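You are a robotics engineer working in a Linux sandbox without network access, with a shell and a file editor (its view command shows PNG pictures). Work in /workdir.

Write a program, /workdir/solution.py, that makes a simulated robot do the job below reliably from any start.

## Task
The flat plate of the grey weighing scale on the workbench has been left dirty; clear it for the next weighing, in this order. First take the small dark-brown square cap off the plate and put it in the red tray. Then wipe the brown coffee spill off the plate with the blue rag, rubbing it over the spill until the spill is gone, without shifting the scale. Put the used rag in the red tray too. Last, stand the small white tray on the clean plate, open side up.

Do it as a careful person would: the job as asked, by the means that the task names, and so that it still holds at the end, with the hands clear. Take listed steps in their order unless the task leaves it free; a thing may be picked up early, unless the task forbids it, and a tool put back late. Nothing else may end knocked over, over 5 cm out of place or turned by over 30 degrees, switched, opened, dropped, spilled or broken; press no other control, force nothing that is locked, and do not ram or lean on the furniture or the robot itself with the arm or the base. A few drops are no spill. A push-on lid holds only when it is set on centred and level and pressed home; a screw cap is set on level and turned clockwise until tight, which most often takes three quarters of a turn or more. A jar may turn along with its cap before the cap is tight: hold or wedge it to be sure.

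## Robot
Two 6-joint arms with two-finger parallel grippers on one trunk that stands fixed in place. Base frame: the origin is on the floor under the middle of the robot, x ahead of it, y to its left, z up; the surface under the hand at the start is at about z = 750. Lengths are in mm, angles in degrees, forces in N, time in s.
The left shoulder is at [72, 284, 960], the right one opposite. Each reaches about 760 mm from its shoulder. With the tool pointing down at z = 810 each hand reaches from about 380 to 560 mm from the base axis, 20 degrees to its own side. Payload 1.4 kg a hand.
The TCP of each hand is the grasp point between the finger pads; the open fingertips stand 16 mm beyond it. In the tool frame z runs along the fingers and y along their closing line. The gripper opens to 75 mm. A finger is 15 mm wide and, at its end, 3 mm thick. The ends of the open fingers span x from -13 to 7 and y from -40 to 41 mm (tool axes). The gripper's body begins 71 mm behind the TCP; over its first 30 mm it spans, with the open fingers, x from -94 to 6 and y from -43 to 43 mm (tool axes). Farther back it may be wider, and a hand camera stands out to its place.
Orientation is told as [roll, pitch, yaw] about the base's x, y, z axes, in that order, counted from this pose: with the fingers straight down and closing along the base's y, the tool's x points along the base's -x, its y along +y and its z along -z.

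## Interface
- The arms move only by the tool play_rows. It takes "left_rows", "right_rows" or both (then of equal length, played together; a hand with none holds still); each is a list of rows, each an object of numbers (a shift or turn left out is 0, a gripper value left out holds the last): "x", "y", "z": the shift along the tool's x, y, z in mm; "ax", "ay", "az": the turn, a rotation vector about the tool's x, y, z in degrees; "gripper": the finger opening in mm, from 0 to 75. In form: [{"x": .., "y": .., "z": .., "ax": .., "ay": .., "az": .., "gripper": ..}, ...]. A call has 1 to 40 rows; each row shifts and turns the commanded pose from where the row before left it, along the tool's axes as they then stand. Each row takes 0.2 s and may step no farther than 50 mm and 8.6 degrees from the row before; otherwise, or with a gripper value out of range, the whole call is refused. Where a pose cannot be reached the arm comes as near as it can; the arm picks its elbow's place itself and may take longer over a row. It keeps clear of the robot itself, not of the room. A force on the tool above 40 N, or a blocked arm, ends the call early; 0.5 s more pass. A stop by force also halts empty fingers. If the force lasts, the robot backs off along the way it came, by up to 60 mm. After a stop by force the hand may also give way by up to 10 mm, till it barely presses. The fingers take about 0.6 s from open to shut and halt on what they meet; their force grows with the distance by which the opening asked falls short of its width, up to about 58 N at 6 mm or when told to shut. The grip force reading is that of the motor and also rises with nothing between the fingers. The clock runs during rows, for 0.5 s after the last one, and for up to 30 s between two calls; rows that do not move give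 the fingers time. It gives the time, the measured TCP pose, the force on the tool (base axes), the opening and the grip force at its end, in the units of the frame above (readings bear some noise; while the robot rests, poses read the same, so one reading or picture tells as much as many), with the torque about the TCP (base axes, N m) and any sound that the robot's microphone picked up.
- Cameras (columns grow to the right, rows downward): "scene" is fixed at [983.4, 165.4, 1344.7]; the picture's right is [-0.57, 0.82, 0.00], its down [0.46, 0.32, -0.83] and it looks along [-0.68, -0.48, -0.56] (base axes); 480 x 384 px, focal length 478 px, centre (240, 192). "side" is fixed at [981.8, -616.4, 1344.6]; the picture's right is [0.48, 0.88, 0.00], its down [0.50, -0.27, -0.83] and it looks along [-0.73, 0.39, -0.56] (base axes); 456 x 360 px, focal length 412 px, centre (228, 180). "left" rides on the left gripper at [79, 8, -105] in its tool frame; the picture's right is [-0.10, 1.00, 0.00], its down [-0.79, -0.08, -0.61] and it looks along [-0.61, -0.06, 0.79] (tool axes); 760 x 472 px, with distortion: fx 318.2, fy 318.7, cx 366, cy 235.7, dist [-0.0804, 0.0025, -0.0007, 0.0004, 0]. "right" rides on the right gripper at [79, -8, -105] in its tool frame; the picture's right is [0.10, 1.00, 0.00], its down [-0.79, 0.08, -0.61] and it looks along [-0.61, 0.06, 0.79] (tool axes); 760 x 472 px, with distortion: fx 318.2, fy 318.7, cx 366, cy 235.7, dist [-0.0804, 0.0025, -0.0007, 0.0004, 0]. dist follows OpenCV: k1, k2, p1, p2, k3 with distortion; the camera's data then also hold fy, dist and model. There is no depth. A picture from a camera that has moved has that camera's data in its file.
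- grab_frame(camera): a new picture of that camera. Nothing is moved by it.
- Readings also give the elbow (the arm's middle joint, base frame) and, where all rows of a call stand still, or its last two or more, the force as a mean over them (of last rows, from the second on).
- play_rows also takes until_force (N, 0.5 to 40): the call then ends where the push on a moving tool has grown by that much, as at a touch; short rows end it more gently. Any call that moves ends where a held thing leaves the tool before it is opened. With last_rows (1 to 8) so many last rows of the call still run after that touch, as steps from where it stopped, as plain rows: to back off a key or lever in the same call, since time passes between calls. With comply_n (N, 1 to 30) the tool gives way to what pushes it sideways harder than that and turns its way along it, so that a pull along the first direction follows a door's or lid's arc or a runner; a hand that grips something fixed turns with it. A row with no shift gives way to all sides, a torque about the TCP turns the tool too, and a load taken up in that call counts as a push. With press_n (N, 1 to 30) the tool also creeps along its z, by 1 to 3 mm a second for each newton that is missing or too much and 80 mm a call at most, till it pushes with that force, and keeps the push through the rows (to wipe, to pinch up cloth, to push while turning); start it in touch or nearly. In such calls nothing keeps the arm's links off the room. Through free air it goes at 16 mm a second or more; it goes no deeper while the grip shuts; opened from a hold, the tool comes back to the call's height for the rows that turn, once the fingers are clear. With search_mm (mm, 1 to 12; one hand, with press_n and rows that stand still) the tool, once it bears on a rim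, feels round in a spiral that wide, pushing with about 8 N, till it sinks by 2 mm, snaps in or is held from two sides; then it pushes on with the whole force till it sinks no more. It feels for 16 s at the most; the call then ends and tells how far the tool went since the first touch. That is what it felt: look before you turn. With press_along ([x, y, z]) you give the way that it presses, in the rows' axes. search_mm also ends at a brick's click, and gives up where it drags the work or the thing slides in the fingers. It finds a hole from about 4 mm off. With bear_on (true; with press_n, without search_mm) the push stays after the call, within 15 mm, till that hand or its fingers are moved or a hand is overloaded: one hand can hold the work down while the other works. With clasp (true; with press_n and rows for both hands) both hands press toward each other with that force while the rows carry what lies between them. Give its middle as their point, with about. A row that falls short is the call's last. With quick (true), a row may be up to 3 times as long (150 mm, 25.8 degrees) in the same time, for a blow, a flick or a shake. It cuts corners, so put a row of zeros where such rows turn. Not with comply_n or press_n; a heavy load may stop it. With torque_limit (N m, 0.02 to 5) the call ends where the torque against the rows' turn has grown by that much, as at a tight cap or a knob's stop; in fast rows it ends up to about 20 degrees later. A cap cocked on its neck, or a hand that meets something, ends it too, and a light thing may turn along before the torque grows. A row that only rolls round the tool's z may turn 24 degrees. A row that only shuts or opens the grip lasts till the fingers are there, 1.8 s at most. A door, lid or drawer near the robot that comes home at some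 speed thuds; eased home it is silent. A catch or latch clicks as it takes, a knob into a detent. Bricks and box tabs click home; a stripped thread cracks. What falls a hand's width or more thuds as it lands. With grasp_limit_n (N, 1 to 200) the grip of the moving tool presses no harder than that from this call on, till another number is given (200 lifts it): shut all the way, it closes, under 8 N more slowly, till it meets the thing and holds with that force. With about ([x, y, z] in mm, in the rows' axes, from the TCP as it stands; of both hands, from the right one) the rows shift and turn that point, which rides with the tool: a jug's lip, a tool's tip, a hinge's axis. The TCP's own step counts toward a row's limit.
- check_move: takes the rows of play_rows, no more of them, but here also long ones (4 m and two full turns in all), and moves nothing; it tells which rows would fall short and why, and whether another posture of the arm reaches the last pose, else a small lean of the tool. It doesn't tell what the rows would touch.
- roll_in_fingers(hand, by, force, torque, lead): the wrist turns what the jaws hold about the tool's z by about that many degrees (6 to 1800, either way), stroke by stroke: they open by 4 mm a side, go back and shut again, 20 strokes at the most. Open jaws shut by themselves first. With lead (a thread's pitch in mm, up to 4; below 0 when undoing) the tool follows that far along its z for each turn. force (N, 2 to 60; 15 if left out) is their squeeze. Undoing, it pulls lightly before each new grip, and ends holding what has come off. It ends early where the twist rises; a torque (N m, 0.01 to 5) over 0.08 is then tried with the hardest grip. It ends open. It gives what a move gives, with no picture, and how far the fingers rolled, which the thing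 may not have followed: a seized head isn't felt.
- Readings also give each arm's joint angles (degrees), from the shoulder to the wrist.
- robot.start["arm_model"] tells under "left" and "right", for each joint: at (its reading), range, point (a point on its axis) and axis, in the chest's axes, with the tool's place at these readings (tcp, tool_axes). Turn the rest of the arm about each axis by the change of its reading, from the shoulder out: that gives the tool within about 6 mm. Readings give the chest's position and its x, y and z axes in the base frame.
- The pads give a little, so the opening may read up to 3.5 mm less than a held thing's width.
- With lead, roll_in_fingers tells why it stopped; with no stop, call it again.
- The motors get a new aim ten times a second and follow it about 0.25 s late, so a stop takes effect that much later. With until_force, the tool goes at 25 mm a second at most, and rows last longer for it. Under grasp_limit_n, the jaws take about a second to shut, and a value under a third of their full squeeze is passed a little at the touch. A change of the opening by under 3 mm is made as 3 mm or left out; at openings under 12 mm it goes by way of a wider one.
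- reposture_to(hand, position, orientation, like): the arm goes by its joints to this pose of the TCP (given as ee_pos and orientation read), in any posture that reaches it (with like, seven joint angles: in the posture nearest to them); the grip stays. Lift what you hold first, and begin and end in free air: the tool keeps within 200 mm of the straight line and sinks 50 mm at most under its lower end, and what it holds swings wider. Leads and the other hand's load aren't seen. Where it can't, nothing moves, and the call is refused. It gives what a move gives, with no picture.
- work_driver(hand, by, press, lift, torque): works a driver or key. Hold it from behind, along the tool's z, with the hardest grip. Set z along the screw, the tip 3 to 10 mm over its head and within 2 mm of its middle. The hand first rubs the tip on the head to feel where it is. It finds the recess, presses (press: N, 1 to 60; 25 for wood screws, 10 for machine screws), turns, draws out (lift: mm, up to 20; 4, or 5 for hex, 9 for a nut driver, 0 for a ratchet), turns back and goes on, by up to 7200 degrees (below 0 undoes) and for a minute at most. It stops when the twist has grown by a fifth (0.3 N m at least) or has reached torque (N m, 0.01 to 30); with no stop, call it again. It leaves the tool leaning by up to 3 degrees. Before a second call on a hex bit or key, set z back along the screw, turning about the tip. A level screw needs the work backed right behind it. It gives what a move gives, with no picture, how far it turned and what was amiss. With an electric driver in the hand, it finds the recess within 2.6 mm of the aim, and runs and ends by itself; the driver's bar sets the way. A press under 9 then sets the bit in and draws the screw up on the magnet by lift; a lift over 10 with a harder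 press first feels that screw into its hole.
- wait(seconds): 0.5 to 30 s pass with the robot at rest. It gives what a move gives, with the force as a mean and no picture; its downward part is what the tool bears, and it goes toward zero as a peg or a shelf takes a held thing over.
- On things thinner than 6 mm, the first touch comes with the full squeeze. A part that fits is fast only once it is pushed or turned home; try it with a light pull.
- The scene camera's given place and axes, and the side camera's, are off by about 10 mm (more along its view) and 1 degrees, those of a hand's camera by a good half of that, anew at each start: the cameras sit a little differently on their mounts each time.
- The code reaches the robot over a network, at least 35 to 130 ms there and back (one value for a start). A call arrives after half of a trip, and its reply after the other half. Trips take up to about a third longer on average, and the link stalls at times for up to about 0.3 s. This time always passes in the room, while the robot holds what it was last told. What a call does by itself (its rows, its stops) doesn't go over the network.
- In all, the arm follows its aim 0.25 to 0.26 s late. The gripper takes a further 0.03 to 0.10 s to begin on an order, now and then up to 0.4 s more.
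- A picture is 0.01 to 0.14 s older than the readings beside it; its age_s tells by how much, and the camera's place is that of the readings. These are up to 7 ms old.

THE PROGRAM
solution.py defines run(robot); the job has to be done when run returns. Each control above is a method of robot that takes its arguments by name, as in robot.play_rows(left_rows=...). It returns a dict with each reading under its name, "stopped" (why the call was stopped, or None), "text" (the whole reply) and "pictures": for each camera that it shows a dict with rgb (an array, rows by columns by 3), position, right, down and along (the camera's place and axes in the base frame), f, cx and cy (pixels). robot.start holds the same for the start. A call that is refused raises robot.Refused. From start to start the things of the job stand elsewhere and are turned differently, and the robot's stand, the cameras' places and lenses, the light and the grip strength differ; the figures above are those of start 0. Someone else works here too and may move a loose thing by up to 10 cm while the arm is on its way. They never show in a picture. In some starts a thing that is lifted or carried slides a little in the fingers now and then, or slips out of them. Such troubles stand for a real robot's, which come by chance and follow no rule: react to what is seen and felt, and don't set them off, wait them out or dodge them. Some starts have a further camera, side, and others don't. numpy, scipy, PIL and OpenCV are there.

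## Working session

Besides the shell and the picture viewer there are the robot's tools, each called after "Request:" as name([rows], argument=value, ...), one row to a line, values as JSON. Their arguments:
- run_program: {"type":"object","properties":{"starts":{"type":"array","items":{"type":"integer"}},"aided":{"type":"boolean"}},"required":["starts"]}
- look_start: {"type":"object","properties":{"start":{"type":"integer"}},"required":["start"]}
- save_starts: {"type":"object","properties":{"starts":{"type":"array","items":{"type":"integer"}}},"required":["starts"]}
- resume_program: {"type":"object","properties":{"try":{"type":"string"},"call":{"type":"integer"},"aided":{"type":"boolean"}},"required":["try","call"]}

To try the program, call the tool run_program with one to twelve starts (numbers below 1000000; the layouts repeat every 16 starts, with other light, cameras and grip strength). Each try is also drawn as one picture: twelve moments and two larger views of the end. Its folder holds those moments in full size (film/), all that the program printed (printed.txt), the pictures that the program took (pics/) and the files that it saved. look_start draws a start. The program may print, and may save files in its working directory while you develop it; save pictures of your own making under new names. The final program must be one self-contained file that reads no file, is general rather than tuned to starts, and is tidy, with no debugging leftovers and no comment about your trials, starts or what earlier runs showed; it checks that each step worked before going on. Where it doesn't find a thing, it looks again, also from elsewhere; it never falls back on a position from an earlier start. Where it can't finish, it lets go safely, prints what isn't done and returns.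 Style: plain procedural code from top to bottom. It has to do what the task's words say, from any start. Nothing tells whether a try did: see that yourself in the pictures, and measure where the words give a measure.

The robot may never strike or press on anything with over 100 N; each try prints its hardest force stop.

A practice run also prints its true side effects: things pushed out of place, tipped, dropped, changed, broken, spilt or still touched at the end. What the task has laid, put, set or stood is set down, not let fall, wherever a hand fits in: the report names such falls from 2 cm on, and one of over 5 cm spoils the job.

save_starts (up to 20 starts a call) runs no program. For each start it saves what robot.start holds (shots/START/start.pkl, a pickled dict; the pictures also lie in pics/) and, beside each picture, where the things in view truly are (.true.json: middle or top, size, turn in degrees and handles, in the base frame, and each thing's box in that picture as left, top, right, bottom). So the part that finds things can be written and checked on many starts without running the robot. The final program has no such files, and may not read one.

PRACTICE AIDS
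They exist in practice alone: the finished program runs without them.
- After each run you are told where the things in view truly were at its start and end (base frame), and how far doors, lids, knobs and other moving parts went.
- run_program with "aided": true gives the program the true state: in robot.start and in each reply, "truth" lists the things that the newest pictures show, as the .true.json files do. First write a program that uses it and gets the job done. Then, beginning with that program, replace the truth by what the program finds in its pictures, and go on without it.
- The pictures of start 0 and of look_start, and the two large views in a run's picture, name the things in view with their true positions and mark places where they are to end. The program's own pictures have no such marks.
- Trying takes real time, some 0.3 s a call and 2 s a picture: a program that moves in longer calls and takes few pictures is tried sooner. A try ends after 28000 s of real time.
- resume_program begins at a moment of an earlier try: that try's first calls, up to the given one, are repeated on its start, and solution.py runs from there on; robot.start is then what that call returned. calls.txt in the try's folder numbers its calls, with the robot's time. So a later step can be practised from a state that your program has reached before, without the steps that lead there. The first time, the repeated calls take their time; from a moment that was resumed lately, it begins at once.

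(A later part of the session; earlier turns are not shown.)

Request:
run_program(starts=[34,50,33,81,16,19,21,23,24,25], aided=true)

```text
start 34: the program ran to its end; ended at 307 s after 209 calls; force stops 0; side effects: none; picture: runs/019_start34/film.png
truly, at the start (base frame, mm): square bottle cap middle [365.0, -314.0, 781.0], turned -4.0 degrees; reject tray middle [220.0, -235.0, 767.0], turned -180.0 degrees; cleaning rag middle [208.0, -388.0, 751.0], its own corners [[287.0, -306.0, 751.0], [130.0, -309.0, 751.0], [131.0, -466.0, 753.0], [288.0, -463.0, 751.0]], 100% lying open; weighing tray middle [620.0, -405.0, 760.0], turned 49.0 degrees; kitchen scale pan top [400.0, -338.0, 768.0], turned -180.0 degrees; kitchen scale tare button middle [345.0, -234.0, 769.0], slid to -0.0 (shut 0.0, open 2.0); kitchen scale middle [400.0, -320.0, 759.0], turned -180.0 degrees; staking pin middle [89.0, -535.0, 796.0], slid to -0.0 (shut 0.0, open 6.0); right press trigger middle [23.0, -498.0, 785.0], slid to -0.0 (shut 0.0, open 3.0); wand stem middle [364.0, -697.0, 763.0], turned -115.0 degrees; wand stem middle [412.0, -710.0, 763.0], turned 157.0 degrees; middle press air lever middle [632.0, -486.0, 794.0], turned to 0.0 degrees (shut 90.0, open 0.0)
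truly, at the end (base frame, mm): square bottle cap middle [218.0, -205.0, 767.0], turned 86.0 degrees; reject tray middle [220.0, -235.0, 767.0], turned 180.0 degrees; cleaning rag middle [223.0, -248.0, 767.0], its own corners [[274.0, -203.0, 755.0], [183.0, -252.0, 759.0], [203.0, -276.0, 755.0], [257.0, -286.0, 772.0]], 31% lying open; weighing tray middle [411.0, -342.0, 778.0], turned 2.0 degrees; kitchen scale pan top [400.0, -338.0, 768.0], turned -180.0 degrees; kitchen scale tare button middle [345.0, -234.0, 769.0], slid to -0.0 (shut 0.0, open 2.0); kitchen scale middle [400.0, -320.0, 759.0], turned -180.0 degrees; right press trigger middle [23.0, -498.0, 785.0], slid to -0.0 (shut 0.0, open 3.0); middle press air lever middle [632.0, -487.0, 794.0], turned to -0.0 degrees (shut 90.0, open 0.0)
truly, parts that move: kitchen scale tare button slides from 0 (shut) to 2 (open) mm: -0 at the start, -0 to -0 on the way, -0 at the end; staking pin slides from 0 (shut) to 6 (open) mm: -0 at the start, -0 to -0 on the way, -0 at the end; right press trigger slides from 0 (shut) to 3 (open) mm: -0 at the start, -0 to -0 on the way, -0 at the end; middle press air lever turns from 90 (shut) to 0 (open) degrees: 0 at the start, 0 to 0 on the way, -0 at the end; middle press trigger slides from 0 (shut) to 3 (open) mm: -0 at the start, -0 to -0 on the way, -0 at the end
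Done: cap and rag are in the red tray, and the white tray stands on the clean plate.

start 50: the program ran to its end; ended at 249 s after 181 calls; force stops 0; side effects: none; picture: runs/019_start50/film.png
truly, at the start (base frame, mm): square bottle cap middle [365.0, -314.0, 781.0], turned -4.0 degrees; reject tray middle [220.0, -235.0, 767.0], turned -180.0 degrees; cleaning rag middle [208.0, -388.0, 751.0], its own corners [[287.0, -306.0, 751.0], [130.0, -309.0, 751.0], [131.0, -466.0, 753.0], [288.0, -463.0, 751.0]], 100% lying open; weighing tray middle [620.0, -405.0, 760.0], turned 49.0 degrees; kitchen scale pan top [400.0, -338.0, 768.0], turned -180.0 degrees; kitchen scale tare button middle [345.0, -234.0, 769.0], slid to -0.0 (shut 0.0, open 2.0); kitchen scale middle [400.0, -320.0, 759.0], turned -180.0 degrees; staking pin middle [89.0, -535.0, 796.0], slid to -0.0 (shut 0.0, open 6.0); right press trigger middle [23.0, -498.0, 785.0], slid to -0.0 (shut 0.0, open 3.0)
truly, at the end (base frame, mm): square bottle cap middle [222.0, -260.0, 767.0], turned 90.0 degrees; reject tray middle [220.0, -235.0, 767.0], turned 180.0 degrees; cleaning rag middle [225.0, -226.0, 765.0], its own corners [[291.0, -220.0, 771.0], [162.0, -199.0, 755.0], [197.0, -243.0, 755.0], [285.0, -222.0, 757.0]], 33% lying open; weighing tray middle [403.0, -339.0, 778.0], turned 0.0 degrees; kitchen scale pan top [400.0, -338.0, 768.0], turned -180.0 degrees; kitchen scale tare button middle [345.0, -234.0, 769.0], slid to -0.0 (shut 0.0, open 2.0); kitchen scale middle [400.0, -320.0, 759.0], turned -180.0 degrees; right press trigger middle [23.0, -498.0, 785.0], slid to -0.0 (shut 0.0, open 3.0); middle press air lever middle [632.0, -487.0,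 794.0], turned to -0.0 degrees (shut 90.0, open 0.0)
truly, parts that move: kitchen scale tare button slides from 0 (shut) to 2 (open) mm: -0 at the start, -0 to -0 on the way, -0 at the end; staking pin slides from 0 (shut) to 6 (open) mm: -0 at the start, -0 to -0 on the way, -0 at the end; right press trigger slides from 0 (shut) to 3 (open) mm: -0 at the start, -0 to -0 on the way, -0 at the end; middle press air lever turns from 90 (shut) to 0 (open) degrees: 0 at the start, 0 to 0 on the way, -0 at the end
Done: cap and rag are in the red tray, and the white tray stands on the clean plate.

start 33: the program ran to its end; ended at 287 s after 233 calls; force stops 0; side effects: none; picture: runs/019_start33/film.png
truly, at the start (base frame, mm): square bottle cap middle [205.0, 300.0, 781.0], turned 61.0 degrees; reject tray middle [247.0, 124.0, 767.0], turned -48.0 degrees; cleaning rag middle [375.0, 245.0, 751.0], its own corners [[261.0, 242.0, 751.0], [374.0, 134.0, 751.0], [485.0, 245.0, 753.0], [371.0, 354.0, 751.0]], 100% lying open; weighing tray middle [55.0, 501.0, 760.0], turned -7.0 degrees; kitchen scale pan top [204.0, 345.0, 768.0], turned -45.0 degrees; kitchen scale middle [191.0, 332.0, 759.0], turned -45.0 degrees; kitchen scale tare button middle [169.0, 233.0, 769.0], slid to -0.0 (shut 0.0, open 2.0); middle press air lever middle [145.0, 614.0, 794.0], turned to 0.0 degrees (shut 90.0, open 0.0); wand stem middle [483.0, 574.0, 763.0], turned 20.0 degrees; right press trigger middle [583.0, 192.0, 785.0], slid to -0.0 (shut 0.0, open 3.0); wand stem middle [458.0, 616.0, 763.0], turned -68.0 degrees; parts tray middle [488.0, 615.0, 762.0], turned -48.0 degrees; wand stem middle [452.0, 645.0, 763.0], turned -61.0 degrees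; wand stem middle [514.0, 631.0, 763.0], turned 39.0 degrees; hex key middle [375.0, 714.0, 752.0], turned 35.0 degrees
truly, at the end (base frame, mm): square bottle cap middle [229.0, 107.0, 767.0], turned 131.0 degrees; reject tray middle [247.0, 124.0, 767.0], turned -48.0 degrees; cleaning rag middle [250.0, 127.0, 766.0], its own corners [[221.0, 121.0, 765.0], [250.0, 106.0, 762.0], [265.0, 80.0, 755.0], [210.0, 150.0, 756.0]], 33% lying open; weighing tray middle [217.0, 345.0, 778.0], turned -90.0 degrees; kitchen scale pan top [204.0, 345.0, 768.0], turned -45.0 degrees; kitchen scale middle [191.0, 332.0, 759.0], turned -45.0 degrees; kitchen scale tare button middle [169.0, 233.0, 769.0], slid to -0.0 (shut 0.0, open 2.0); staking pin middle [563.0, 265.0, 796.0], slid to -0.0 (shut 0.0, open 6.0); wand stem middle [483.0, 574.0, 763.0], turned 20.0 degrees; wand stem middle [458.0, 616.0, 763.0], turned -68.0 degrees; parts tray middle [488.0, 615.0, 762.0], turned -48.0 degrees; right press trigger middle [583.0, 192.0, 785.0], slid to -0.0 (shut 0.0, open 3.0); middle press air lever middle [145.0, 614.0, 794.0], turned to 0.0 degrees (shut 90.0, open 0.0); wand stem middle [452.0, 645.0, 763.0], turned -61.0 degrees; wand stem middle [514.0, 631.0, 763.0], turned 39.0 degrees; flocked tip middle [641.0, 532.0, 757.0], turned -154.0 degrees
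truly, parts that move: kitchen scale tare button slides from 0 (shut) to 2 (open) mm: -0 at the start, -0 to -0 on the way, -0 at the end; middle press air lever turns from 90 (shut) to 0 (open) degrees: 0 at the start, 0 to 0 on the way, 0 at the end; right press trigger slides from 0 (shut) to 3 (open) mm: -0 at the start, -0 to -0 on the way, -0 at the end; staking pin slides from 0 (shut) to 6 (open) mm: -0 at the start, -0 to -0 on the way, -0 at the end
Done: cap and rag are in the red tray, and the white tray stands on the clean plate.

start 81: the program ran to its end; ended at 306 s after 345 calls; force stops 0; side effects: weighing tray was let fall 3 cm into its place; picture: runs/019_start81/film.png
truly, at the start (base frame, mm): square bottle cap middle [205.0, 300.0, 781.0], turned 61.0 degrees; reject tray middle [247.0, 124.0, 767.0], turned -48.0 degrees; cleaning rag middle [375.0, 245.0, 751.0], its own corners [[261.0, 242.0, 751.0], [374.0, 134.0, 751.0], [485.0, 245.0, 753.0], [371.0, 354.0, 751.0]], 100% lying open; weighing tray middle [55.0, 501.0, 760.0], turned -7.0 degrees; kitchen scale pan top [204.0, 345.0, 768.0], turned -45.0 degrees; kitchen scale middle [191.0, 332.0, 759.0], turned -45.0 degrees; kitchen scale tare button middle [169.0, 233.0, 769.0], slid to -0.0 (shut 0.0, open 2.0); middle press air lever middle [145.0, 614.0, 794.0], turned to 0.0 degrees (shut 90.0, open 0.0); right press trigger middle [583.0, 192.0, 785.0], slid to -0.0 (shut 0.0, open 3.0); wand stem middle [483.0, 574.0, 763.0], turned 20.0 degrees; wand stem middle [458.0, 616.0, 763.0], turned -68.0 degrees
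truly, at the end (base frame, mm): square bottle cap middle [226.0, 104.0, 767.0], turned 134.0 degrees; reject tray middle [247.0, 124.0, 767.0], turned -48.0 degrees; cleaning rag middle [252.0, 124.0, 768.0], its own corners [[178.0, 125.0, 755.0], [265.0, 76.0, 755.0], [324.0, 108.0, 763.0], [211.0, 163.0, 756.0]], 31% lying open; weighing tray middle [88.0, 523.0, 760.0], turned -10.0 degrees; kitchen scale pan top [204.0, 345.0, 768.0], turned -45.0 degrees; middle press air lever middle [145.0, 614.0, 794.0], turned to 0.0 degrees (shut 90.0, open 0.0); kitchen scale middle [191.0, 332.0, 759.0], turned -45.0 degrees; hex key middle [375.0, 714.0, 752.0], turned 35.0 degrees; kitchen scale tare button middle [169.0, 233.0, 769.0], slid to -0.0 (shut 0.0, open 2.0); wand stem middle [458.0, 616.0, 763.0], turned -68.0 degrees; wand stem middle [483.0, 574.0, 763.0], turned 20.0 degrees; wand stem middle [452.0, 645.0, 763.0], turned -61.0 degrees; parts tray middle [488.0, 615.0, 762.0], turned -48.0 degrees; wand stem middle [514.0, 631.0, 763.0], turned 39.0 degrees; cardboard sheet middle [-107.0, 866.0, 892.0], turned -45.0 degrees; cardboard sheet middle [-108.0, 868.0, 885.0], turned -45.0 degrees
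truly, parts that move: kitchen scale tare button slides from 0 (shut) to 2 (open) mm: -0 at the start, -0 to -0 on the way, -0 at the end; middle press air lever turns from 90 (shut) to 0 (open) degrees: 0 at the start, 0 to 0 on the way, 0 at the end; right press trigger slides from 0 (shut) to 3 (open) mm: -0 at the start, -0 to -0 on the way, -0 at the end; staking pin slides from 0 (shut) to 6 (open) mm: -0 at the start, -0 to -0 on the way, -0 at the end
Setback while trying to stand the white tray on the plate: stopped in row 4 (left hand): the held thing left the tool; the commanded pose is now the measured one
Setback while trying to stand the white tray on the plate: no way to reach the place
Setback while trying to stand the white tray on the plate: no way to reach the place
Setback while trying to stand the white tray on the plate: no way to reach the place
Setback while trying to stand the white tray on the plate: no way to reach the place
Not done: stand the white tray on the plate

start 16: the program ran to its end; ended at 249 s after 180 calls; force stops 0; side effects: none; picture: runs/019_start16/film.png
truly, at the start (base frame, mm): square bottle cap middle [412.0, -303.0, 781.0], turned 47.0 degrees; reject tray middle [270.0, -235.0, 767.0], turned -180.0 degrees; cleaning rag middle [258.0, -388.0, 751.0], its own corners [[337.0, -306.0, 751.0], [180.0, -309.0, 751.0], [181.0, -466.0, 753.0], [338.0, -463.0, 751.0]], 100% lying open; weighing tray middle [663.0, -336.0, 760.0], turned -138.0 degrees; kitchen scale pan top [450.0, -338.0, 768.0], turned -180.0 degrees; kitchen scale middle [450.0, -320.0, 759.0], turned -180.0 degrees; kitchen scale tare button middle [395.0, -234.0, 769.0], slid to -0.0 (shut 0.0, open 2.0); right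 press trigger middle [73.0, -498.0, 785.0], slid to -0.0 (shut 0.0, open 3.0); wand stem middle [414.0, -697.0, 763.0], turned -115.0 degrees
truly, at the end (base frame, mm): square bottle cap middle [274.0, -206.0, 767.0], turned 90.0 degrees; reject tray middle [270.0, -235.0, 767.0], turned -180.0 degrees; cleaning rag middle [272.0, -249.0, 768.0], its own corners [[340.0, -222.0, 756.0], [243.0, -208.0, 755.0], [199.0, -270.0, 759.0], [323.0, -252.0, 755.0]], 33% lying open; weighing tray middle [456.0, -336.0, 778.0], turned -97.0 degrees; kitchen scale pan top [450.0, -338.0, 768.0], turned -180.0 degrees; kitchen scale middle [450.0, -320.0, 759.0], turned -180.0 degrees; kitchen scale tare button middle [395.0, -234.0, 769.0], slid to -0.0 (shut 0.0, open 2.0); wand stem middle [414.0, -697.0, 763.0], turned -115.0 degrees; middle press air lever middle [682.0, -486.0, 794.0], turned to 0.0 degrees (shut 90.0, open 0.0); wand stem middle [462.0, -710.0, 763.0], turned 157.0 degrees; parts tray middle [440.0, -730.0, 762.0], turned 177.0 degrees; wand stem middle [487.0, -726.0, 763.0], turned 164.0 degrees; wand stem middle [433.0, -760.0, 763.0], turned -96.0 degrees; hex key middle [590.0, -720.0, 752.0], turned -100.0 degrees; tip tray middle [265.0, -800.0, 757.0], turned -90.0 degrees
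truly, parts that move: kitchen scale tare button slides from 0 (shut) to 2 (open) mm: -0 at the start, -0 to -0 on the way, -0 at the end; right press trigger slides from 0 (shut) to 3 (open) mm: -0 at the start, -0 to -0 on the way, -0 at the end; middle press air lever turns from 90 (shut) to 0 (open) degrees: 0 at the start, 0 to 0 on the way, 0 at the end; staking pin slides from 0 (shut) to 6 (open) mm: -0 at the start, -0 to -0 on the way, -0 at the end; middle press trigger slides from 0 (shut) to 3 (open) mm: -0 at the start, -0 to -0 on the way, -0 at the end
Done: cap and rag are in the red tray, and the white tray stands on the clean plate.

start 19: the program ran to its end; ended at 231 s after 178 calls; force stops 0; side effects: none; picture: runs/019_start19/film.png
truly, at the start (base frame, mm): square bottle cap middle [395.0, -285.0, 781.0], turned -101.0 degrees; reject tray middle [270.0, -235.0, 767.0], turned -180.0 degrees; cleaning rag middle [258.0, -388.0, 751.0], its own corners [[337.0, -306.0, 751.0], [180.0, -309.0, 751.0], [181.0, -466.0, 753.0], [338.0, -463.0, 751.0]], 100% lying open; weighing tray middle [629.0, -341.0, 760.0], turned -75.0 degrees; kitchen scale pan top [450.0, -338.0, 768.0], turned -180.0 degrees; kitchen scale tare button middle [395.0, -234.0, 769.0], slid to -0.0 (shut 0.0, open 2.0); kitchen scale middle [450.0, -320.0, 759.0], turned -180.0 degrees; staking pin middle [139.0, -535.0, 796.0], slid to -0.0 (shut 0.0, open 6.0); right press trigger middle [73.0, -498.0, 785.0], slid to -0.0 (shut 0.0, open 3.0); staking pin middle [6.0, -535.0, 796.0], slid to -0.0 (shut 0.0, open 6.0)
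truly, at the end (base frame, mm): square bottle cap middle [271.0, -209.0, 767.0], turned -1.0 degrees; reject tray middle [270.0, -235.0, 767.0], turned -180.0 degrees; cleaning rag middle [268.0, -240.0, 770.0], its own corners [[341.0, -206.0, 755.0], [255.0, -206.0, 770.0], [204.0, -218.0, 756.0], [294.0, -286.0, 756.0]], 31% lying open; weighing tray middle [460.0, -342.0, 778.0], turned -87.0 degrees; kitchen scale pan top [450.0, -338.0, 768.0], turned -180.0 degrees; kitchen scale tare button middle [395.0, -234.0, 769.0], slid to -0.0 (shut 0.0, open 2.0); kitchen scale middle [450.0, -320.0, 759.0], turned -180.0 degrees; right press trigger middle [73.0, -498.0, 785.0], slid to -0.0 (shut 0.0, open 3.0); staking pin middle [6.0, -535.0, 796.0], slid to -0.0 (shut 0.0, open 6.0); middle press air lever middle [682.0, -486.0, 794.0], turned to 0.0 degrees (shut 90.0, open 0.0)
truly, parts that move: kitchen scale tare button slides from 0 (shut) to 2 (open) mm: -0 at the start, -0 to -0 on the way, -0 at the end; staking pin slides from 0 (shut) to 6 (open) mm: -0 at the start, -0 to -0 on the way, -0 at the end; right press trigger slides from 0 (shut) to 3 (open) mm: -0 at the start, -0 to -0 on the way, -0 at the end; middle press air lever turns from 90 (shut) to 0 (open) degrees: 0 at the start, 0 to 0 on the way, 0 at the end
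Done: cap and rag are in the red tray, and the white tray stands on the clean plate.

start 21: the program ran to its end; ended at 240 s after 189 calls; force stops 0; side effects: none; picture: runs/019_start21/film.png
truly, at the start (base frame, mm): square bottle cap middle [402.0, -313.0, 781.0], turned -84.0 degrees; reject tray middle [270.0, -235.0, 767.0], turned 180.0 degrees; cleaning rag middle [257.0, -388.0, 751.0], its own corners [[337.0, -306.0, 751.0], [180.0, -309.0, 751.0], [180.0, -466.0, 753.0], [338.0, -463.0, 751.0]], 100% lying open; weighing tray middle [608.0, -435.0, 760.0], turned 98.0 degrees; kitchen scale pan top [450.0, -338.0, 768.0], turned 180.0 degrees; kitchen scale tare button middle [395.0, -234.0, 769.0], slid to -0.0 (shut 0.0, open 2.0); kitchen scale middle [450.0, -320.0, 759.0], turned 180.0 degrees; right press trigger middle [73.0, -498.0, 785.0], slid to -0.0 (shut 0.0, open 3.0); wand stem middle [414.0, -698.0, 763.0], turned -115.0 degrees; middle press air lever middle [682.0, -487.0, 794.0], turned to 0.0 degrees (shut 90.0, open 0.0); wand stem middle [462.0, -710.0, 763.0], turned 157.0 degrees
truly, at the end (base frame, mm): square bottle cap middle [273.0, -206.0, 767.0], turned 5.0 degrees; reject tray middle [270.0, -235.0, 767.0], turned 180.0 degrees; cleaning rag middle [271.0, -249.0, 768.0], its own corners [[341.0, -210.0, 785.0], [205.0, -232.0, 755.0], [202.0, -254.0, 755.0], [337.0, -258.0, 756.0]], 31% lying open; weighing tray middle [450.0, -337.0, 778.0], turned 90.0 degrees; kitchen scale pan top [450.0, -338.0, 768.0], turned 180.0 degrees; kitchen scale tare button middle [395.0, -234.0, 769.0], slid to -0.0 (shut 0.0, open 2.0); kitchen scale middle [450.0, -320.0, 759.0], turned 180.0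 degrees; middle press air lever middle [682.0, -487.0, 794.0], turned to 0.0 degrees (shut 90.0, open 0.0)
truly, parts that move: kitchen scale tare button slides from 0 (shut) to 2 (open) mm: -0 at the start, -0 to -0 on the way, -0 at the end; right press trigger slides from 0 (shut) to 3 (open) mm: -0 at the start, -0 to -0 on the way, -0 at the end; middle press air lever turns from 90 (shut) to 0 (open) degrees: 0 at the start, 0 to 0 on the way, 0 at the end; staking pin slides from 0 (shut) to 6 (open) mm: -0 at the start, -0 to -0 on the way, -0 at the end
Setback while trying to stand the white tray on the plate: the white tray has moved
Done: cap and rag are in the red tray, and the white tray stands on the clean plate.

start 23: the program ran to its end; ended at 251 s after 200 calls; force stops 0; side effects: none; picture: runs/019_start23/film.png
truly, at the start (base frame, mm): square bottle cap middle [400.0, -303.0, 781.0], turned 180.0 degrees; reject tray middle [270.0, -235.0, 767.0], turned 180.0 degrees; cleaning rag middle [257.0, -388.0, 751.0], its own corners [[337.0, -306.0, 751.0], [180.0, -309.0, 751.0], [180.0, -466.0, 753.0], [338.0, -463.0, 751.0]], 100% lying open; weighing tray middle [678.0, -381.0, 760.0], turned -158.0 degrees; kitchen scale pan top [450.0, -338.0, 768.0], turned 180.0 degrees; kitchen scale tare button middle [395.0, -234.0, 769.0], slid to -0.0 (shut 0.0, open 2.0); kitchen scale middle [450.0, -320.0, 759.0], turned 180.0 degrees; right press trigger middle [73.0, -498.0, 785.0], slid to -0.0 (shut 0.0, open 3.0); wand stem middle [414.0, -698.0, 763.0], turned -115.0 degrees; middle press air lever middle [682.0, -487.0, 794.0], turned to 0.0 degrees (shut 90.0, open 0.0); wand stem middle [462.0, -710.0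, 763.0], turned 157.0 degrees
truly, at the end (base frame, mm): square bottle cap middle [271.0, -210.0, 767.0], turned -91.0 degrees; reject tray middle [270.0, -235.0, 767.0], turned 180.0 degrees; cleaning rag middle [269.0, -252.0, 768.0], its own corners [[322.0, -194.0, 755.0], [222.0, -247.0, 755.0], [240.0, -274.0, 755.0], [328.0, -267.0, 755.0]], 30% lying open; weighing tray middle [458.0, -343.0, 778.0], turned 180.0 degrees; kitchen scale pan top [450.0, -338.0, 768.0], turned 180.0 degrees; kitchen scale tare button middle [395.0, -234.0, 769.0], slid to -0.0 (shut 0.0, open 2.0); kitchen scale middle [450.0, -320.0, 759.0], turned 180.0 degrees; right press trigger middle [73.0, -498.0, 785.0], slid to -0.0 (shut 0.0, open 3.0); middle press air lever middle [682.0, -487.0, 794.0], turned to 0.0 degrees (shut 90.0, open 0.0)
truly, parts that move: kitchen scale tare button slides from 0 (shut) to 2 (open) mm: -0 at the start, -0 to -0 on the way, -0 at the end; right press trigger slides from 0 (shut) to 3 (open) mm: -0 at the start, -0 to -0 on the way, -0 at the end; middle press air lever turns from 90 (shut) to 0 (open) degrees: 0 at the start, 0 to 0 on the way, 0 at the end; staking pin slides from 0 (shut) to 6 (open) mm: -0 at the start, -0 to -0 on the way, -0 at the end
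Setback while trying to stand the white tray on the plate: the white tray has moved
Done: cap and rag are in the red tray, and the white tray stands on the clean plate.

start 24: the program ran to its end; ended at 218 s after 172 calls; force stops 0; side effects: none; picture: runs/019_start24/film.png
truly, at the start (base frame, mm): square bottle cap middle [386.0, -314.0, 781.0], turned 172.0 degrees; reject tray middle [270.0, -235.0, 767.0], turned -180.0 degrees; cleaning rag middle [258.0, -388.0, 751.0], its own corners [[337.0, -306.0, 751.0], [180.0, -309.0, 751.0], [181.0, -466.0, 753.0], [338.0, -463.0, 751.0]], 100% lying open; weighing tray middle [668.0, -384.0, 760.0], turned -137.0 degrees; kitchen scale pan top [450.0, -338.0, 768.0], turned -180.0 degrees; kitchen scale tare button middle [395.0, -234.0, 769.0], slid to -0.0 (shut 0.0, open 2.0); staking pin middle [139.0, -535.0, 796.0], slid to -0.0 (shut 0.0, open 6.0); kitchen scale middle [450.0, -320.0, 759.0], turned -180.0 degrees; right press trigger middle [73.0, -498.0, 785.0], slid to -0.0 (shut 0.0, open 3.0)
truly, at the end (base frame, mm): square bottle cap middle [276.0, -207.0, 767.0], turned -91.0 degrees; reject tray middle [270.0, -235.0, 767.0], turned 180.0 degrees; cleaning rag middle [277.0, -252.0, 769.0], its own corners [[339.0, -258.0, 755.0], [206.0, -261.0, 756.0], [253.0, -286.0, 776.0], [334.0, -272.0, 755.0]], 25% lying open; weighing tray middle [457.0, -335.0, 778.0], turned -95.0 degrees; kitchen scale pan top [450.0, -338.0, 768.0], turned -180.0 degrees; kitchen scale middle [450.0, -320.0, 759.0], turned -180.0 degrees; kitchen scale tare button middle [395.0, -234.0, 769.0], slid to -0.0 (shut 0.0, open 2.0); wand stem middle [414.0, -697.0, 763.0],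 turned -115.0 degrees; middle press air lever middle [682.0, -486.0, 794.0], turned to 0.0 degrees (shut 90.0, open 0.0); wand stem middle [462.0, -710.0, 763.0], turned 157.0 degrees; parts tray middle [440.0, -730.0, 762.0], turned 177.0 degrees; wand stem middle [487.0, -726.0, 763.0], turned 164.0 degrees; wand stem middle [433.0, -760.0, 763.0], turned -96.0 degrees; hex key middle [590.0, -720.0, 752.0], turned -100.0 degrees; right press trigger middle [73.0, -498.0, 785.0], slid to -0.0 (shut 0.0, open 3.0); tip tray middle [265.0, -800.0, 757.0], turned -90.0 degrees
truly, parts that move: kitchen scale tare button slides from 0 (shut) to 2 (open) mm: -0 at the start, -0 to -0 on the way, -0 at the end; staking pin slides from 0 (shut) to 6 (open) mm: -0 at the start, -0 to -0 on the way, -0 at the end; right press trigger slides from 0 (shut) to 3 (open) mm: -0 at the start, -0 to -0 on the way, -0 at the end; middle press air lever turns from 90 (shut) to 0 (open) degrees: 0 at the start, 0 to 0 on the way, 0 at the end; middle press trigger slides from 0 (shut) to 3 (open) mm: -0 at the start, -0 to -0 on the way, -0 at the end
Done: cap and rag are in the red tray, and the white tray stands on the clean plate.

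start 25: the program ran to its end; ended at 226 s after 172 calls; force stops 0; side effects: none; picture: runs/019_start25/film.png
truly, at the start (base frame, mm): square bottle cap middle [395.0, -302.0, 781.0], turned -150.0 degrees; reject tray middle [270.0, -235.0, 767.0], turned -180.0 degrees; cleaning rag middle [258.0, -388.0, 751.0], its own corners [[337.0, -306.0, 751.0], [180.0, -309.0, 751.0], [181.0, -466.0, 753.0], [338.0, -463.0, 751.0]], 100% lying open; weighing tray middle [652.0, -303.0, 760.0], turned -109.0 degrees; kitchen scale pan top [450.0, -338.0, 768.0], turned -180.0 degrees; staking pin middle [139.0, -535.0, 796.0], slid to -0.0 (shut 0.0, open 6.0); kitchen scale tare button middle [395.0, -234.0, 769.0], slid to -0.0 (shut 0.0, open 2.0); right press trigger middle [73.0, -498.0, 785.0], slid to -0.0 (shut 0.0, open 3.0); kitchen scale middle [450.0, -320.0, 759.0], turned -180.0 degrees
truly, at the end (base frame, mm): square bottle cap middle [271.0, -212.0, 767.0], turned -89.0 degrees; reject tray middle [270.0, -235.0, 767.0], turned -180.0 degrees; cleaning rag middle [273.0, -247.0, 766.0], its own corners [[336.0, -235.0, 755.0], [225.0, -216.0, 755.0], [209.0, -238.0, 758.0], [329.0, -265.0, 755.0]], 34% lying open; weighing tray middle [454.0, -331.0, 778.0], turned -96.0 degrees; kitchen scale pan top [450.0, -338.0, 768.0], turned -180.0 degrees; kitchen scale tare button middle [395.0, -234.0, 769.0], slid to -0.0 (shut 0.0, open 2.0); kitchen scale middle [450.0, -320.0, 759.0], turned -180.0 degrees; right press trigger middle [73.0, -498.0, 785.0], slid to -0.0 (shut 0.0, open 3.0); middle press air lever middle [682.0, -486.0, 794.0], turned to 0.0 degrees (shut 90.0, open 0.0)
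truly, parts that move: staking pin slides from 0 (shut) to 6 (open) mm: -0 at the start, -0 to -0 on the way, -0 at the end; kitchen scale tare button slides from 0 (shut) to 2 (open) mm: -0 at the start, -0 to -0 on the way, -0 at the end; right press trigger slides from 0 (shut) to 3 (open) mm: -0 at the start, -0 to -0 on the way, -0 at the end; middle press air lever turns from 90 (shut) to 0 (open) degrees: 0 at the start, 0 to 0 on the way, 0 at the end
Done: cap and rag are in the red tray, and the white tray stands on the clean plate.
```

```bash
cd /workdir; awk '/===== stand/{c++} c==1' runs/019_start81/log.txt | grep -v "search\|   fit\|  scale \[\|wide" | sed 's/ tilt .*//; s/\[ */[/g; s/  */ /g' | cut -c1-200 | tail -42;  awk '/===== stand/{c++} c==2' runs/019_start81/log.txt | grep -v "search\|   fit\|  scale \[\|wide" | sed 's/ tilt .*//; s/\[ */[/g; s/  */ /g' | cut -c1-220 | head -60
```

```text
 [179] look ['scale'] dq [0.4 0.9 0. -0.5 -1.6 1. 2.8] tcp err [2.2 5.4 0.4] mount [-0.1 -0.5 -0.2 -1.7 3.9 1.4]
 option -7.16 0.0 [50.1 458.2 930. ] [158.6 93.6 -29.9 -70.6 0. 0. -0. ]
 check 0 0 12 13 every row is in reach
 [181] 264.7 move [208. 469.1 909.9] [41.1 1.5 -13.4 -0.2] off [1.2 -3.8 -0.9] F [-1.7, -3.0, -0.7] gap 74.9 0.1 
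 [182] 267.0 move [119.1 477.9 918.1] [-15.1 0.5 -5.7 -0. ] off [3.7 2. 1.5] F [1.7, -2.1, -1.9] gap 74.9 0.0 
 [183] 269.2 move [51.2 461.2 932.8] [-70.1 0.3 -0.3 -0. ] off [-1.1 -3. -2.8] F [2.1, 1.1, 0.1] gap 74.9 0.0 
 [184] look ['white tray'] dq [0.5 1.2 0. -0.1 -1.7 1.1 2.8] tcp err [-6.9 5.8 -0.1] mount [-0.1 -0.5 -0.1 -1.7 3.9 1.5]
 white tray [52.4 499.8 750. -0. -0. 171.9] err [-2.6 -1.2 0. ] yaw -1.1 rel [-1.6 -1.8 -0.8]
 [185] look ['white tray'] dq [0.5 1.2 0. -0.1 -1.7 1.1 2.8] tcp err [-6.7 5.6 -0.2] mount [-0.1 -0.5 -0.1 -1.7 3.9 1.5]
 white tray [52.6 499.7 750. -0. -0. 171.9] err [-2.4 -1.3 0. ] yaw -1.1 rel [-1.6 -1.7 -0.8]
 option 5.08 3.17 [79. 534.8 822.2] [235.7 85.3 -137.7 -93.4 -0. 22. -0. ]
 check 0 0 4 16 every row is in reach
 [187] 273.0 move [98.7 523.1 834.3] [-88.3 0.9 21.8 0.2] off [4.4 8.3 2.3] F [-3.2, -2.0, 0.6] gap 74.9 0.0 
 [188] 273.8 move [105.6 534.5 836.8] [-87.3 0.6 21.8 0.1] off [-2.5 -3.1 -0.3] F [-2.1, -3.6, -0.1] gap 74.9 0.1 
 [189] look ['white tray'] dq [0.6 1.3 0. -0.3 -2.1 0.8 2.9] tcp err [-2.9 3.9 -2.9] mount [-0.1 -0.5 -0.2 -1.8 3.9 1.5]
 white tray [52.3 500. 750. -0. -0. 172.1] err [-2.7 -1. 0. ] yaw -0.9 rel [-2.2 -1.7 -0.7]
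 approach white tray 0.6595377589209943
 [190] 275.4 move [107.5 535.5 835.9] [-87.1 0.8 21.6 0.2] off F [-0.7, -2.0, -0.1] gap 29.9 0.0 
 [191] 276.1 move [104.7 532.4 837. ] [-87.3 -0.1 22.1 -0. ] off [-2. -0.5 -0.4] F [0.9, 0.6, 0.1] gap 29.9 0.1 
 close in white tray 0.0
 [192] 277.3 move [88.7 533. 805.7] [-90.9 -0.1 21.9 -0. ] off [0.7 0.7 -2.3] F [1.4, -0.1, 2.3] gap 29.9 0.0 
 [193] look ['white tray'] dq [0.7 1.2 0. -0.3 -2.1 0.8 2.9] tcp err [-3.1 3.8 -2.5] mount [-0.1 -0.5 -0.2 -1.8 3.9 1.6]
 white tray [52. 500.3 750. -0. -0. 172.3] err [-3. -0.7 0. ] yaw -0.7 rel [-2.8 -1.8 -0.7]
 close in white tray 0.7445112709689021
 [194] 279.0 move [79.1 535.5 775.7] [-92.7 0.2 21.8 0. ] off [-1. 0.2 0.6] F [1.2, -1.5, 2.6] gap 29.9 0.0 
 [195] look ['white tray'] dq [0.7 1.2 0. -0.3 -2.3 0.8 3. ] tcp err [-3.2 3.9 -2.6] mount [-0.1 -0.5 -0.2 -1.8 3.9 1.6]
 white tray [52.3 501.3 750. -0. -0. 172.3] err [-2.7 0.3 0. ] yaw -0.7 rel [-3.3 -0.9 -0.7]
 close in white tray 1.0184612592583928
 [196] 281.9 move [78.2 535.6 775.1] [-92.9 0.3 21.8 0. ] off F [0.5, -0.7, 1.7] gap 2.5 33.6 
 [197] 283.3 move [77.3 533.4 815.8] [-93.2 -0.8 22.2 -0.2] off [1.1 3.2 6.4] F [-0.6, -0.1, -3.0] gap 2.5 34.7 
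 [198] look [] dq [0.7 1.2 0. -0.3 -2.3 0.8 3. ] tcp err [-2.9 4.5 -2.5] mount [-0.1 -0.5 -0.2 -1.8 3.9 1.6]
 in hand 46 47 [49.7 498.5 791.3 -1.1 0.6 172.1] [50.5 496.8 790.9 -1.3 0.3 173.3]
 white tray [50.5 496.8 790.9 -1.3 0.3 173.3] err [-1.5 -0.2 0.9] yaw -0.7 rel [-2.3 -0.4 0.2]
 option 4.31 0.11 [256.3 298.6 856.4] [196.5 -0.4 -103.5 -90.3 0.5 22.1 0.1]
 check 60 0 12 24 every row is in reach
 [200] 285.1 move [137.6 549.1 819.2] [-93.7 0. 21.5 0. ] off [0.1 -3. -2.5] F [-0.6, 1.3, -0.1] gap 0.7 0.0 stopped in row 4 (left hand): the held thing left the tool; the commanded pose is now the m
!!!!! stopped in row 4 (left hand): the held thing left the tool; the commanded pose is now the measured one
 [201] 286.1 move [137.3 549.2 819.1] [-93.8 0. 21.5 0. ] off F [-0.1, 0.4, -0.1] gap 20.9 0.1 
 [202] 287.0 move [143.9 545.4 839.9] [-92.5 -0.5 21.8 -0.1] off [2. 0.5 2.4] F [-0.8, 1.0, -2.7] gap 20.9 0.0 
 [203] 288.3 move [160.3 541.2 877.2] [-88.3 -0.2 21.6 -0. ] off [-0.7 -0.6 2.3] F [-0.8, 0.9, -2.1] gap 20.9 0.1 
 [204] 289.4 move [160.6 541.6 878.1] [-88.3 0. 21.4 0. ] off F [0.7, 0.5, -1.0] gap 74.9 0.1 
 [205] 290.2 move [160.7 541.6 878.1] [-88.2 0. 21.4 0. ] off F [-0.1, 0.6, -1.2] gap 74.9 0.0 
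===== stand the white tray on the plate
 [206] look ['red tray', 'white tray'] dq [0.6 1.1 0. -0.4 -2.1 0.8 3.1] tcp err [-0.8 4. -2.2] mount [-0.1 -0.5 -0.1 -1.8 3.9 1.6]
 red tray [245.6 120.9 749.9 -0.1 0.3 130. ] err [-1.4 -3.1 -0.1] yaw -2.0 rel [-0.3 -2.7 0.4]
 white tray [88.6 522.7 750. 0. -0. 169.1] err [0.6 -0.3 -0. ] yaw -0.9 rel [-0.6 1.1 -0.7]
 [207] look ['red tray', 'white tray'] dq [0.6 1.1 0. -0.4 -2.1 0.7 3.1] tcp err [-0.7 3.9 -2.1] mount [-0.1 -0.5 -0.1 -1.8 3.9 1.6]
 red tray [245.7 121. 749.9 -0.1 0.3 130.4] err [-1.3 -3. -0.1] yaw -1.6 rel [-0.3 -2.6 0.4]
 white tray [88.8 522.6 750. 0. -0. 169.1] err [0.8 -0.4 -0. ] yaw -0.9 rel [-0.5 1.3 -0.7]
 option 3.58 0.57 [96.2 482. 818.5] [185.7 78.7 -141.4 -89.6 0. -0. -0. ]
 check 0 0 3 15 left hand would fall short: row 3, 4, 5, 6, 7, 8, 9, 10, 11, 12, 13, 14, 15 (row 3: the arm would meet the robot's body; short by 9.0 mm and 2.0 degre
 option 4.15 0.47 [81.9 484.7 820.9] [186.1 83.2 -139. -94.1 0. 12. 0. ]
 check 0 0 3 15 left hand would fall short: row 3, 4, 5, 6, 7, 8, 9, 10, 11, 12, 13, 14, 15 (row 3: the arm would meet the robot's body; short by 14.0 mm and 2.0 degr
 option 3.29 2.05 [84.4 484.2 818.5] [186. 82.4 -141.4 86.7 -0. 0. -0. ]
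 check 0 0 12 24 left hand would fall short: row 13, 14, 16, 17, 18, 19, 20, 21, 23, 24 (row 13: the arm would meet the robot's body; short by 59.0 mm and 0.0 degrees;
 option 5.02 0.93 [110.7 479.2 819.6] [186.4 74.2 -140.3 -85.1 0. -12. -0. ]
 check 0 0 5 17 left hand would fall short: row 5, 6, 7, 8, 9, 10, 11, 12, 13, 14, 16, 17 (row 5: the arm would meet the robot's body; short by 5.0 mm and 2.0 degrees
 option 5.12 1.0 [67. 487.6 822.2] [187.8 87.8 -137.7 -98.7 0. 22. 0. ]
 check 0 0 4 16 left hand would fall short: row 4, 5, 6, 7, 8, 9, 10, 11, 12, 13, 14, 15, 16 (row 4: the arm would meet the robot's body; short by 22.0 mm and 2.0 deg
 option 4.32 1.98 [70. 487. 819.6] [187.4 86.9 -140.3 82.2 -0. -12. 0. ]
 check 0 0 12 24 left hand would fall short: row 13, 14, 16, 17, 18, 19, 20, 21, 23, 24 (row 13: the arm would meet the robot's body; short by 62.0 mm and 0.0 degrees;
 option 3.51 2.85 [66.8 487.6 818.5] [187.9 87.9 -141.4 81.2 -0. 0. -0. ]
 check 0 0 12 24 left hand would fall short: row 13, 14, 16, 17, 18, 19, 20, 21, 23, 24 (row 13: the arm would meet the robot's body; short by 50.0 mm and 0.0 degrees;
 option 4.39 2.49 [98.8 481.5 820.9] [185.7 77.9 -139. 91.2 -0. 12. -0. ]
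 check 0 0 12 24 left hand would fall short: row 13, 14, 16, 17, 18, 19, 20, 21, 23, 24 (row 13: the arm would meet the robot's body; short by 57.0 mm and 0.0 degrees;
 option 5.7 1.8 [108.2 479.7 820. ] [186.2 74.9 -139.9 -85.8 0. -22. -0. ]
 check 0 0 6 18 left hand would fall short: row 7, 8, 10, 11, 12, 13, 14, 15, 17, 18 (row 7: the arm would meet the robot's body; short by 64.0 mm and 0.0 degrees; no
 option 6.3 1.2 [57. 489.5 819.8] [189.6 90.9 -140.1 78.2 -0. -32. 0. ]
 check 0 0 12 24 left hand would fall short: row 12, 13, 14, 15, 16, 17, 18, 19, 20, 21, 23, 24 (row 12: the arm would meet the robot's body; short by 7.0 mm and 15.0 
 option 4.08 3.46 [81.1 484.9 820.9] [186.2 83.5 -139. 85.7 -0. 12. -0. ]
 check 0 0 12 24 left hand would fall short: row 13, 14, 16, 17, 18, 19, 20, 21, 23, 24 (row 13: the arm would meet the robot's body; short by 48.0 mm and 0.0 degrees;
 option 5.63 1.93 [54.8 489.9 820. ] [190.1 91.5 -139.9 77.6 -0. -22. 0. ]
 check 0 0 12 24 left hand would fall short: row 13, 14, 16, 17, 18, 19, 20, 21, 23, 24 (row 13: the arm would meet the robot's body; short by 64.0 mm and 2.0 degrees;
 option 4.95 2.76 [52.3 490.4 819.6] [190.7 92.3 -140.3 76.8 -0. -12. 0. ]
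 check 0 0 12 24 left hand would fall short: row 13, 16, 17, 18, 19, 20, 21, 23, 24 (row 13: the arm would meet the robot's body; short by 53.0 mm and 0.0 degrees; no 
 option 4.15 3.91 [49.1 491. 818.5] [191.4 93.2 -141.4 75.9 -0. 0. -0. ]
 check 0 0 11 23 left hand would fall short: row 12, 15, 16, 17, 18, 19, 20, 22 (row 12: the arm would meet the robot's body; short by 38.0 mm and 0.0 degrees; another
 option 5.06 3.49 [90.6 483.1 820. ] [185.7 80.5 -139.9 -91.4 0. -22. -0. ]
 check 0 0 6 18 left hand would fall short: row 7, 8, 10, 11, 12, 13, 14, 15, 17, 18 (row 7: the arm would meet the robot's body; short by 57.0 mm and 0.0 degrees; no
 option 4.3 4.71 [63.4 488.3 820.9] [188.4 88.9 -139. 80.2 -0. 12. -0. ]
 check 0 0 11 23 left hand would fall short: row 12, 15, 16, 18, 19, 20, 22 (row 12: the arm would meet the robot's body; short by 40.0 mm and 0.0 degrees; another pos
 option 3.58 0.57 [96.2 482. 818.5] [185.7 78.7 -141.4 -89.6 0. -0. -0. ]
 check 0 0 3 15 left hand would fall short: row 3, 4, 5, 6, 7, 8, 9, 10, 11, 12, 13, 14, 15 (row 3: the arm would meet the robot's body; short by 9.0 mm and 2.0 degre
 option 4.15 0.47 [81.9 484.7 820.9] [186.1 83.2 -139. -94.1 0. 12. 0. ]
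 check 0 0 3 15 left hand would fall short: row 3, 4, 5, 6, 7, 8, 9, 10, 11, 12, 13, 14, 15 (row 3: the arm would meet the robot's body; short by 14.0 mm and 2.0 degr
 option 3.29 2.05 [84.4 484.2 818.5] [186. 82.4 -141.4 86.7 -0. 0. -0. ]
 check 0 0 12 24 left hand would fall short: row 13, 14, 16, 17, 18, 19, 20, 21, 22, 23, 24 (row 13: the arm would meet the robot's body; short by 59.0 mm and 0.0 degr
 option 5.02 0.93 [110.7 479.2 819.6] [186.4 74.2 -140.3 -85.1 0. -12. -0. ]
 check 0 0 5 17 left hand would fall short: row 5, 6, 7, 8, 9, 10, 11, 12, 13, 14, 15, 16, 17 (row 5: the arm would meet the robot's body; short by 5.0 mm and 2.0 deg
 option 5.12 1.0 [67. 487.6 822.2] [187.8 87.8 -137.7 -98.7 0. 22. 0. ]
 check 0 0 4 16 left hand would fall short: row 4, 5, 6, 7, 8, 9, 10, 11, 12, 13, 14, 15, 16 (row 4: the arm would meet the robot's body; short by 22.0 mm and 2.0 deg
 option 4.32 1.98 [70. 487. 819.6] [187.4 86.9 -140.3 82.2 -0. -12. 0. ]
 check 0 0 12 24 left hand would fall short: row 13, 14, 16, 17, 18, 19, 20, 21, 22, 23, 24 (row 13: the arm would meet the robot's body; short by 62.0 mm and 0.0 degr
 option 3.51 2.85 [66.8 487.6 818.5] [187.9 87.9 -141.4 81.2 -0. 0. -0. ]
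 check 0 0 12 24 left hand would fall short: row 13, 14, 16, 17, 18, 19, 20 (row 13: the arm would meet the robot's body; short by 50.0 mm and 0.0 degrees; no clear po
 option 4.39 2.49 [98.8 481.5 820.9] [185.7 77.9 -139. 91.2 -0. 12. -0. ]
 check 0 0 12 24 left hand would fall short: row 13, 14, 16, 17, 18, 19, 20, 21, 22, 23, 24 (row 13: the arm would meet the robot's body; short by 57.0 mm and 0.0 degr
 option 5.7 1.8 [108.2 479.7 820. ] [186.2 74.9 -139.9 -85.8 0. -22. -0. ]
 check 0 0 6 18 left hand would fall short: row 7, 8, 10, 11, 12, 13, 14, 15, 16, 17, 18 (row 7: the arm would meet the robot's body; short by 64.0 mm and 0.0 degrees
 option 6.3 1.2 [57. 489.5 819.8] [189.6 90.9 -140.1 78.2 -0. -32. 0. ]
 check 0 0 12 24 left hand would fall short: row 12, 13, 14, 15, 16, 17, 18, 19, 20, 21, 22, 23, 24 (row 12: the arm would meet the robot's body; short by 7.0 mm and 1
 option 4.08 3.46 [81.1 484.9 820.9] [186.2 83.5 -139. 85.7 -0. 12. -0. ]
```

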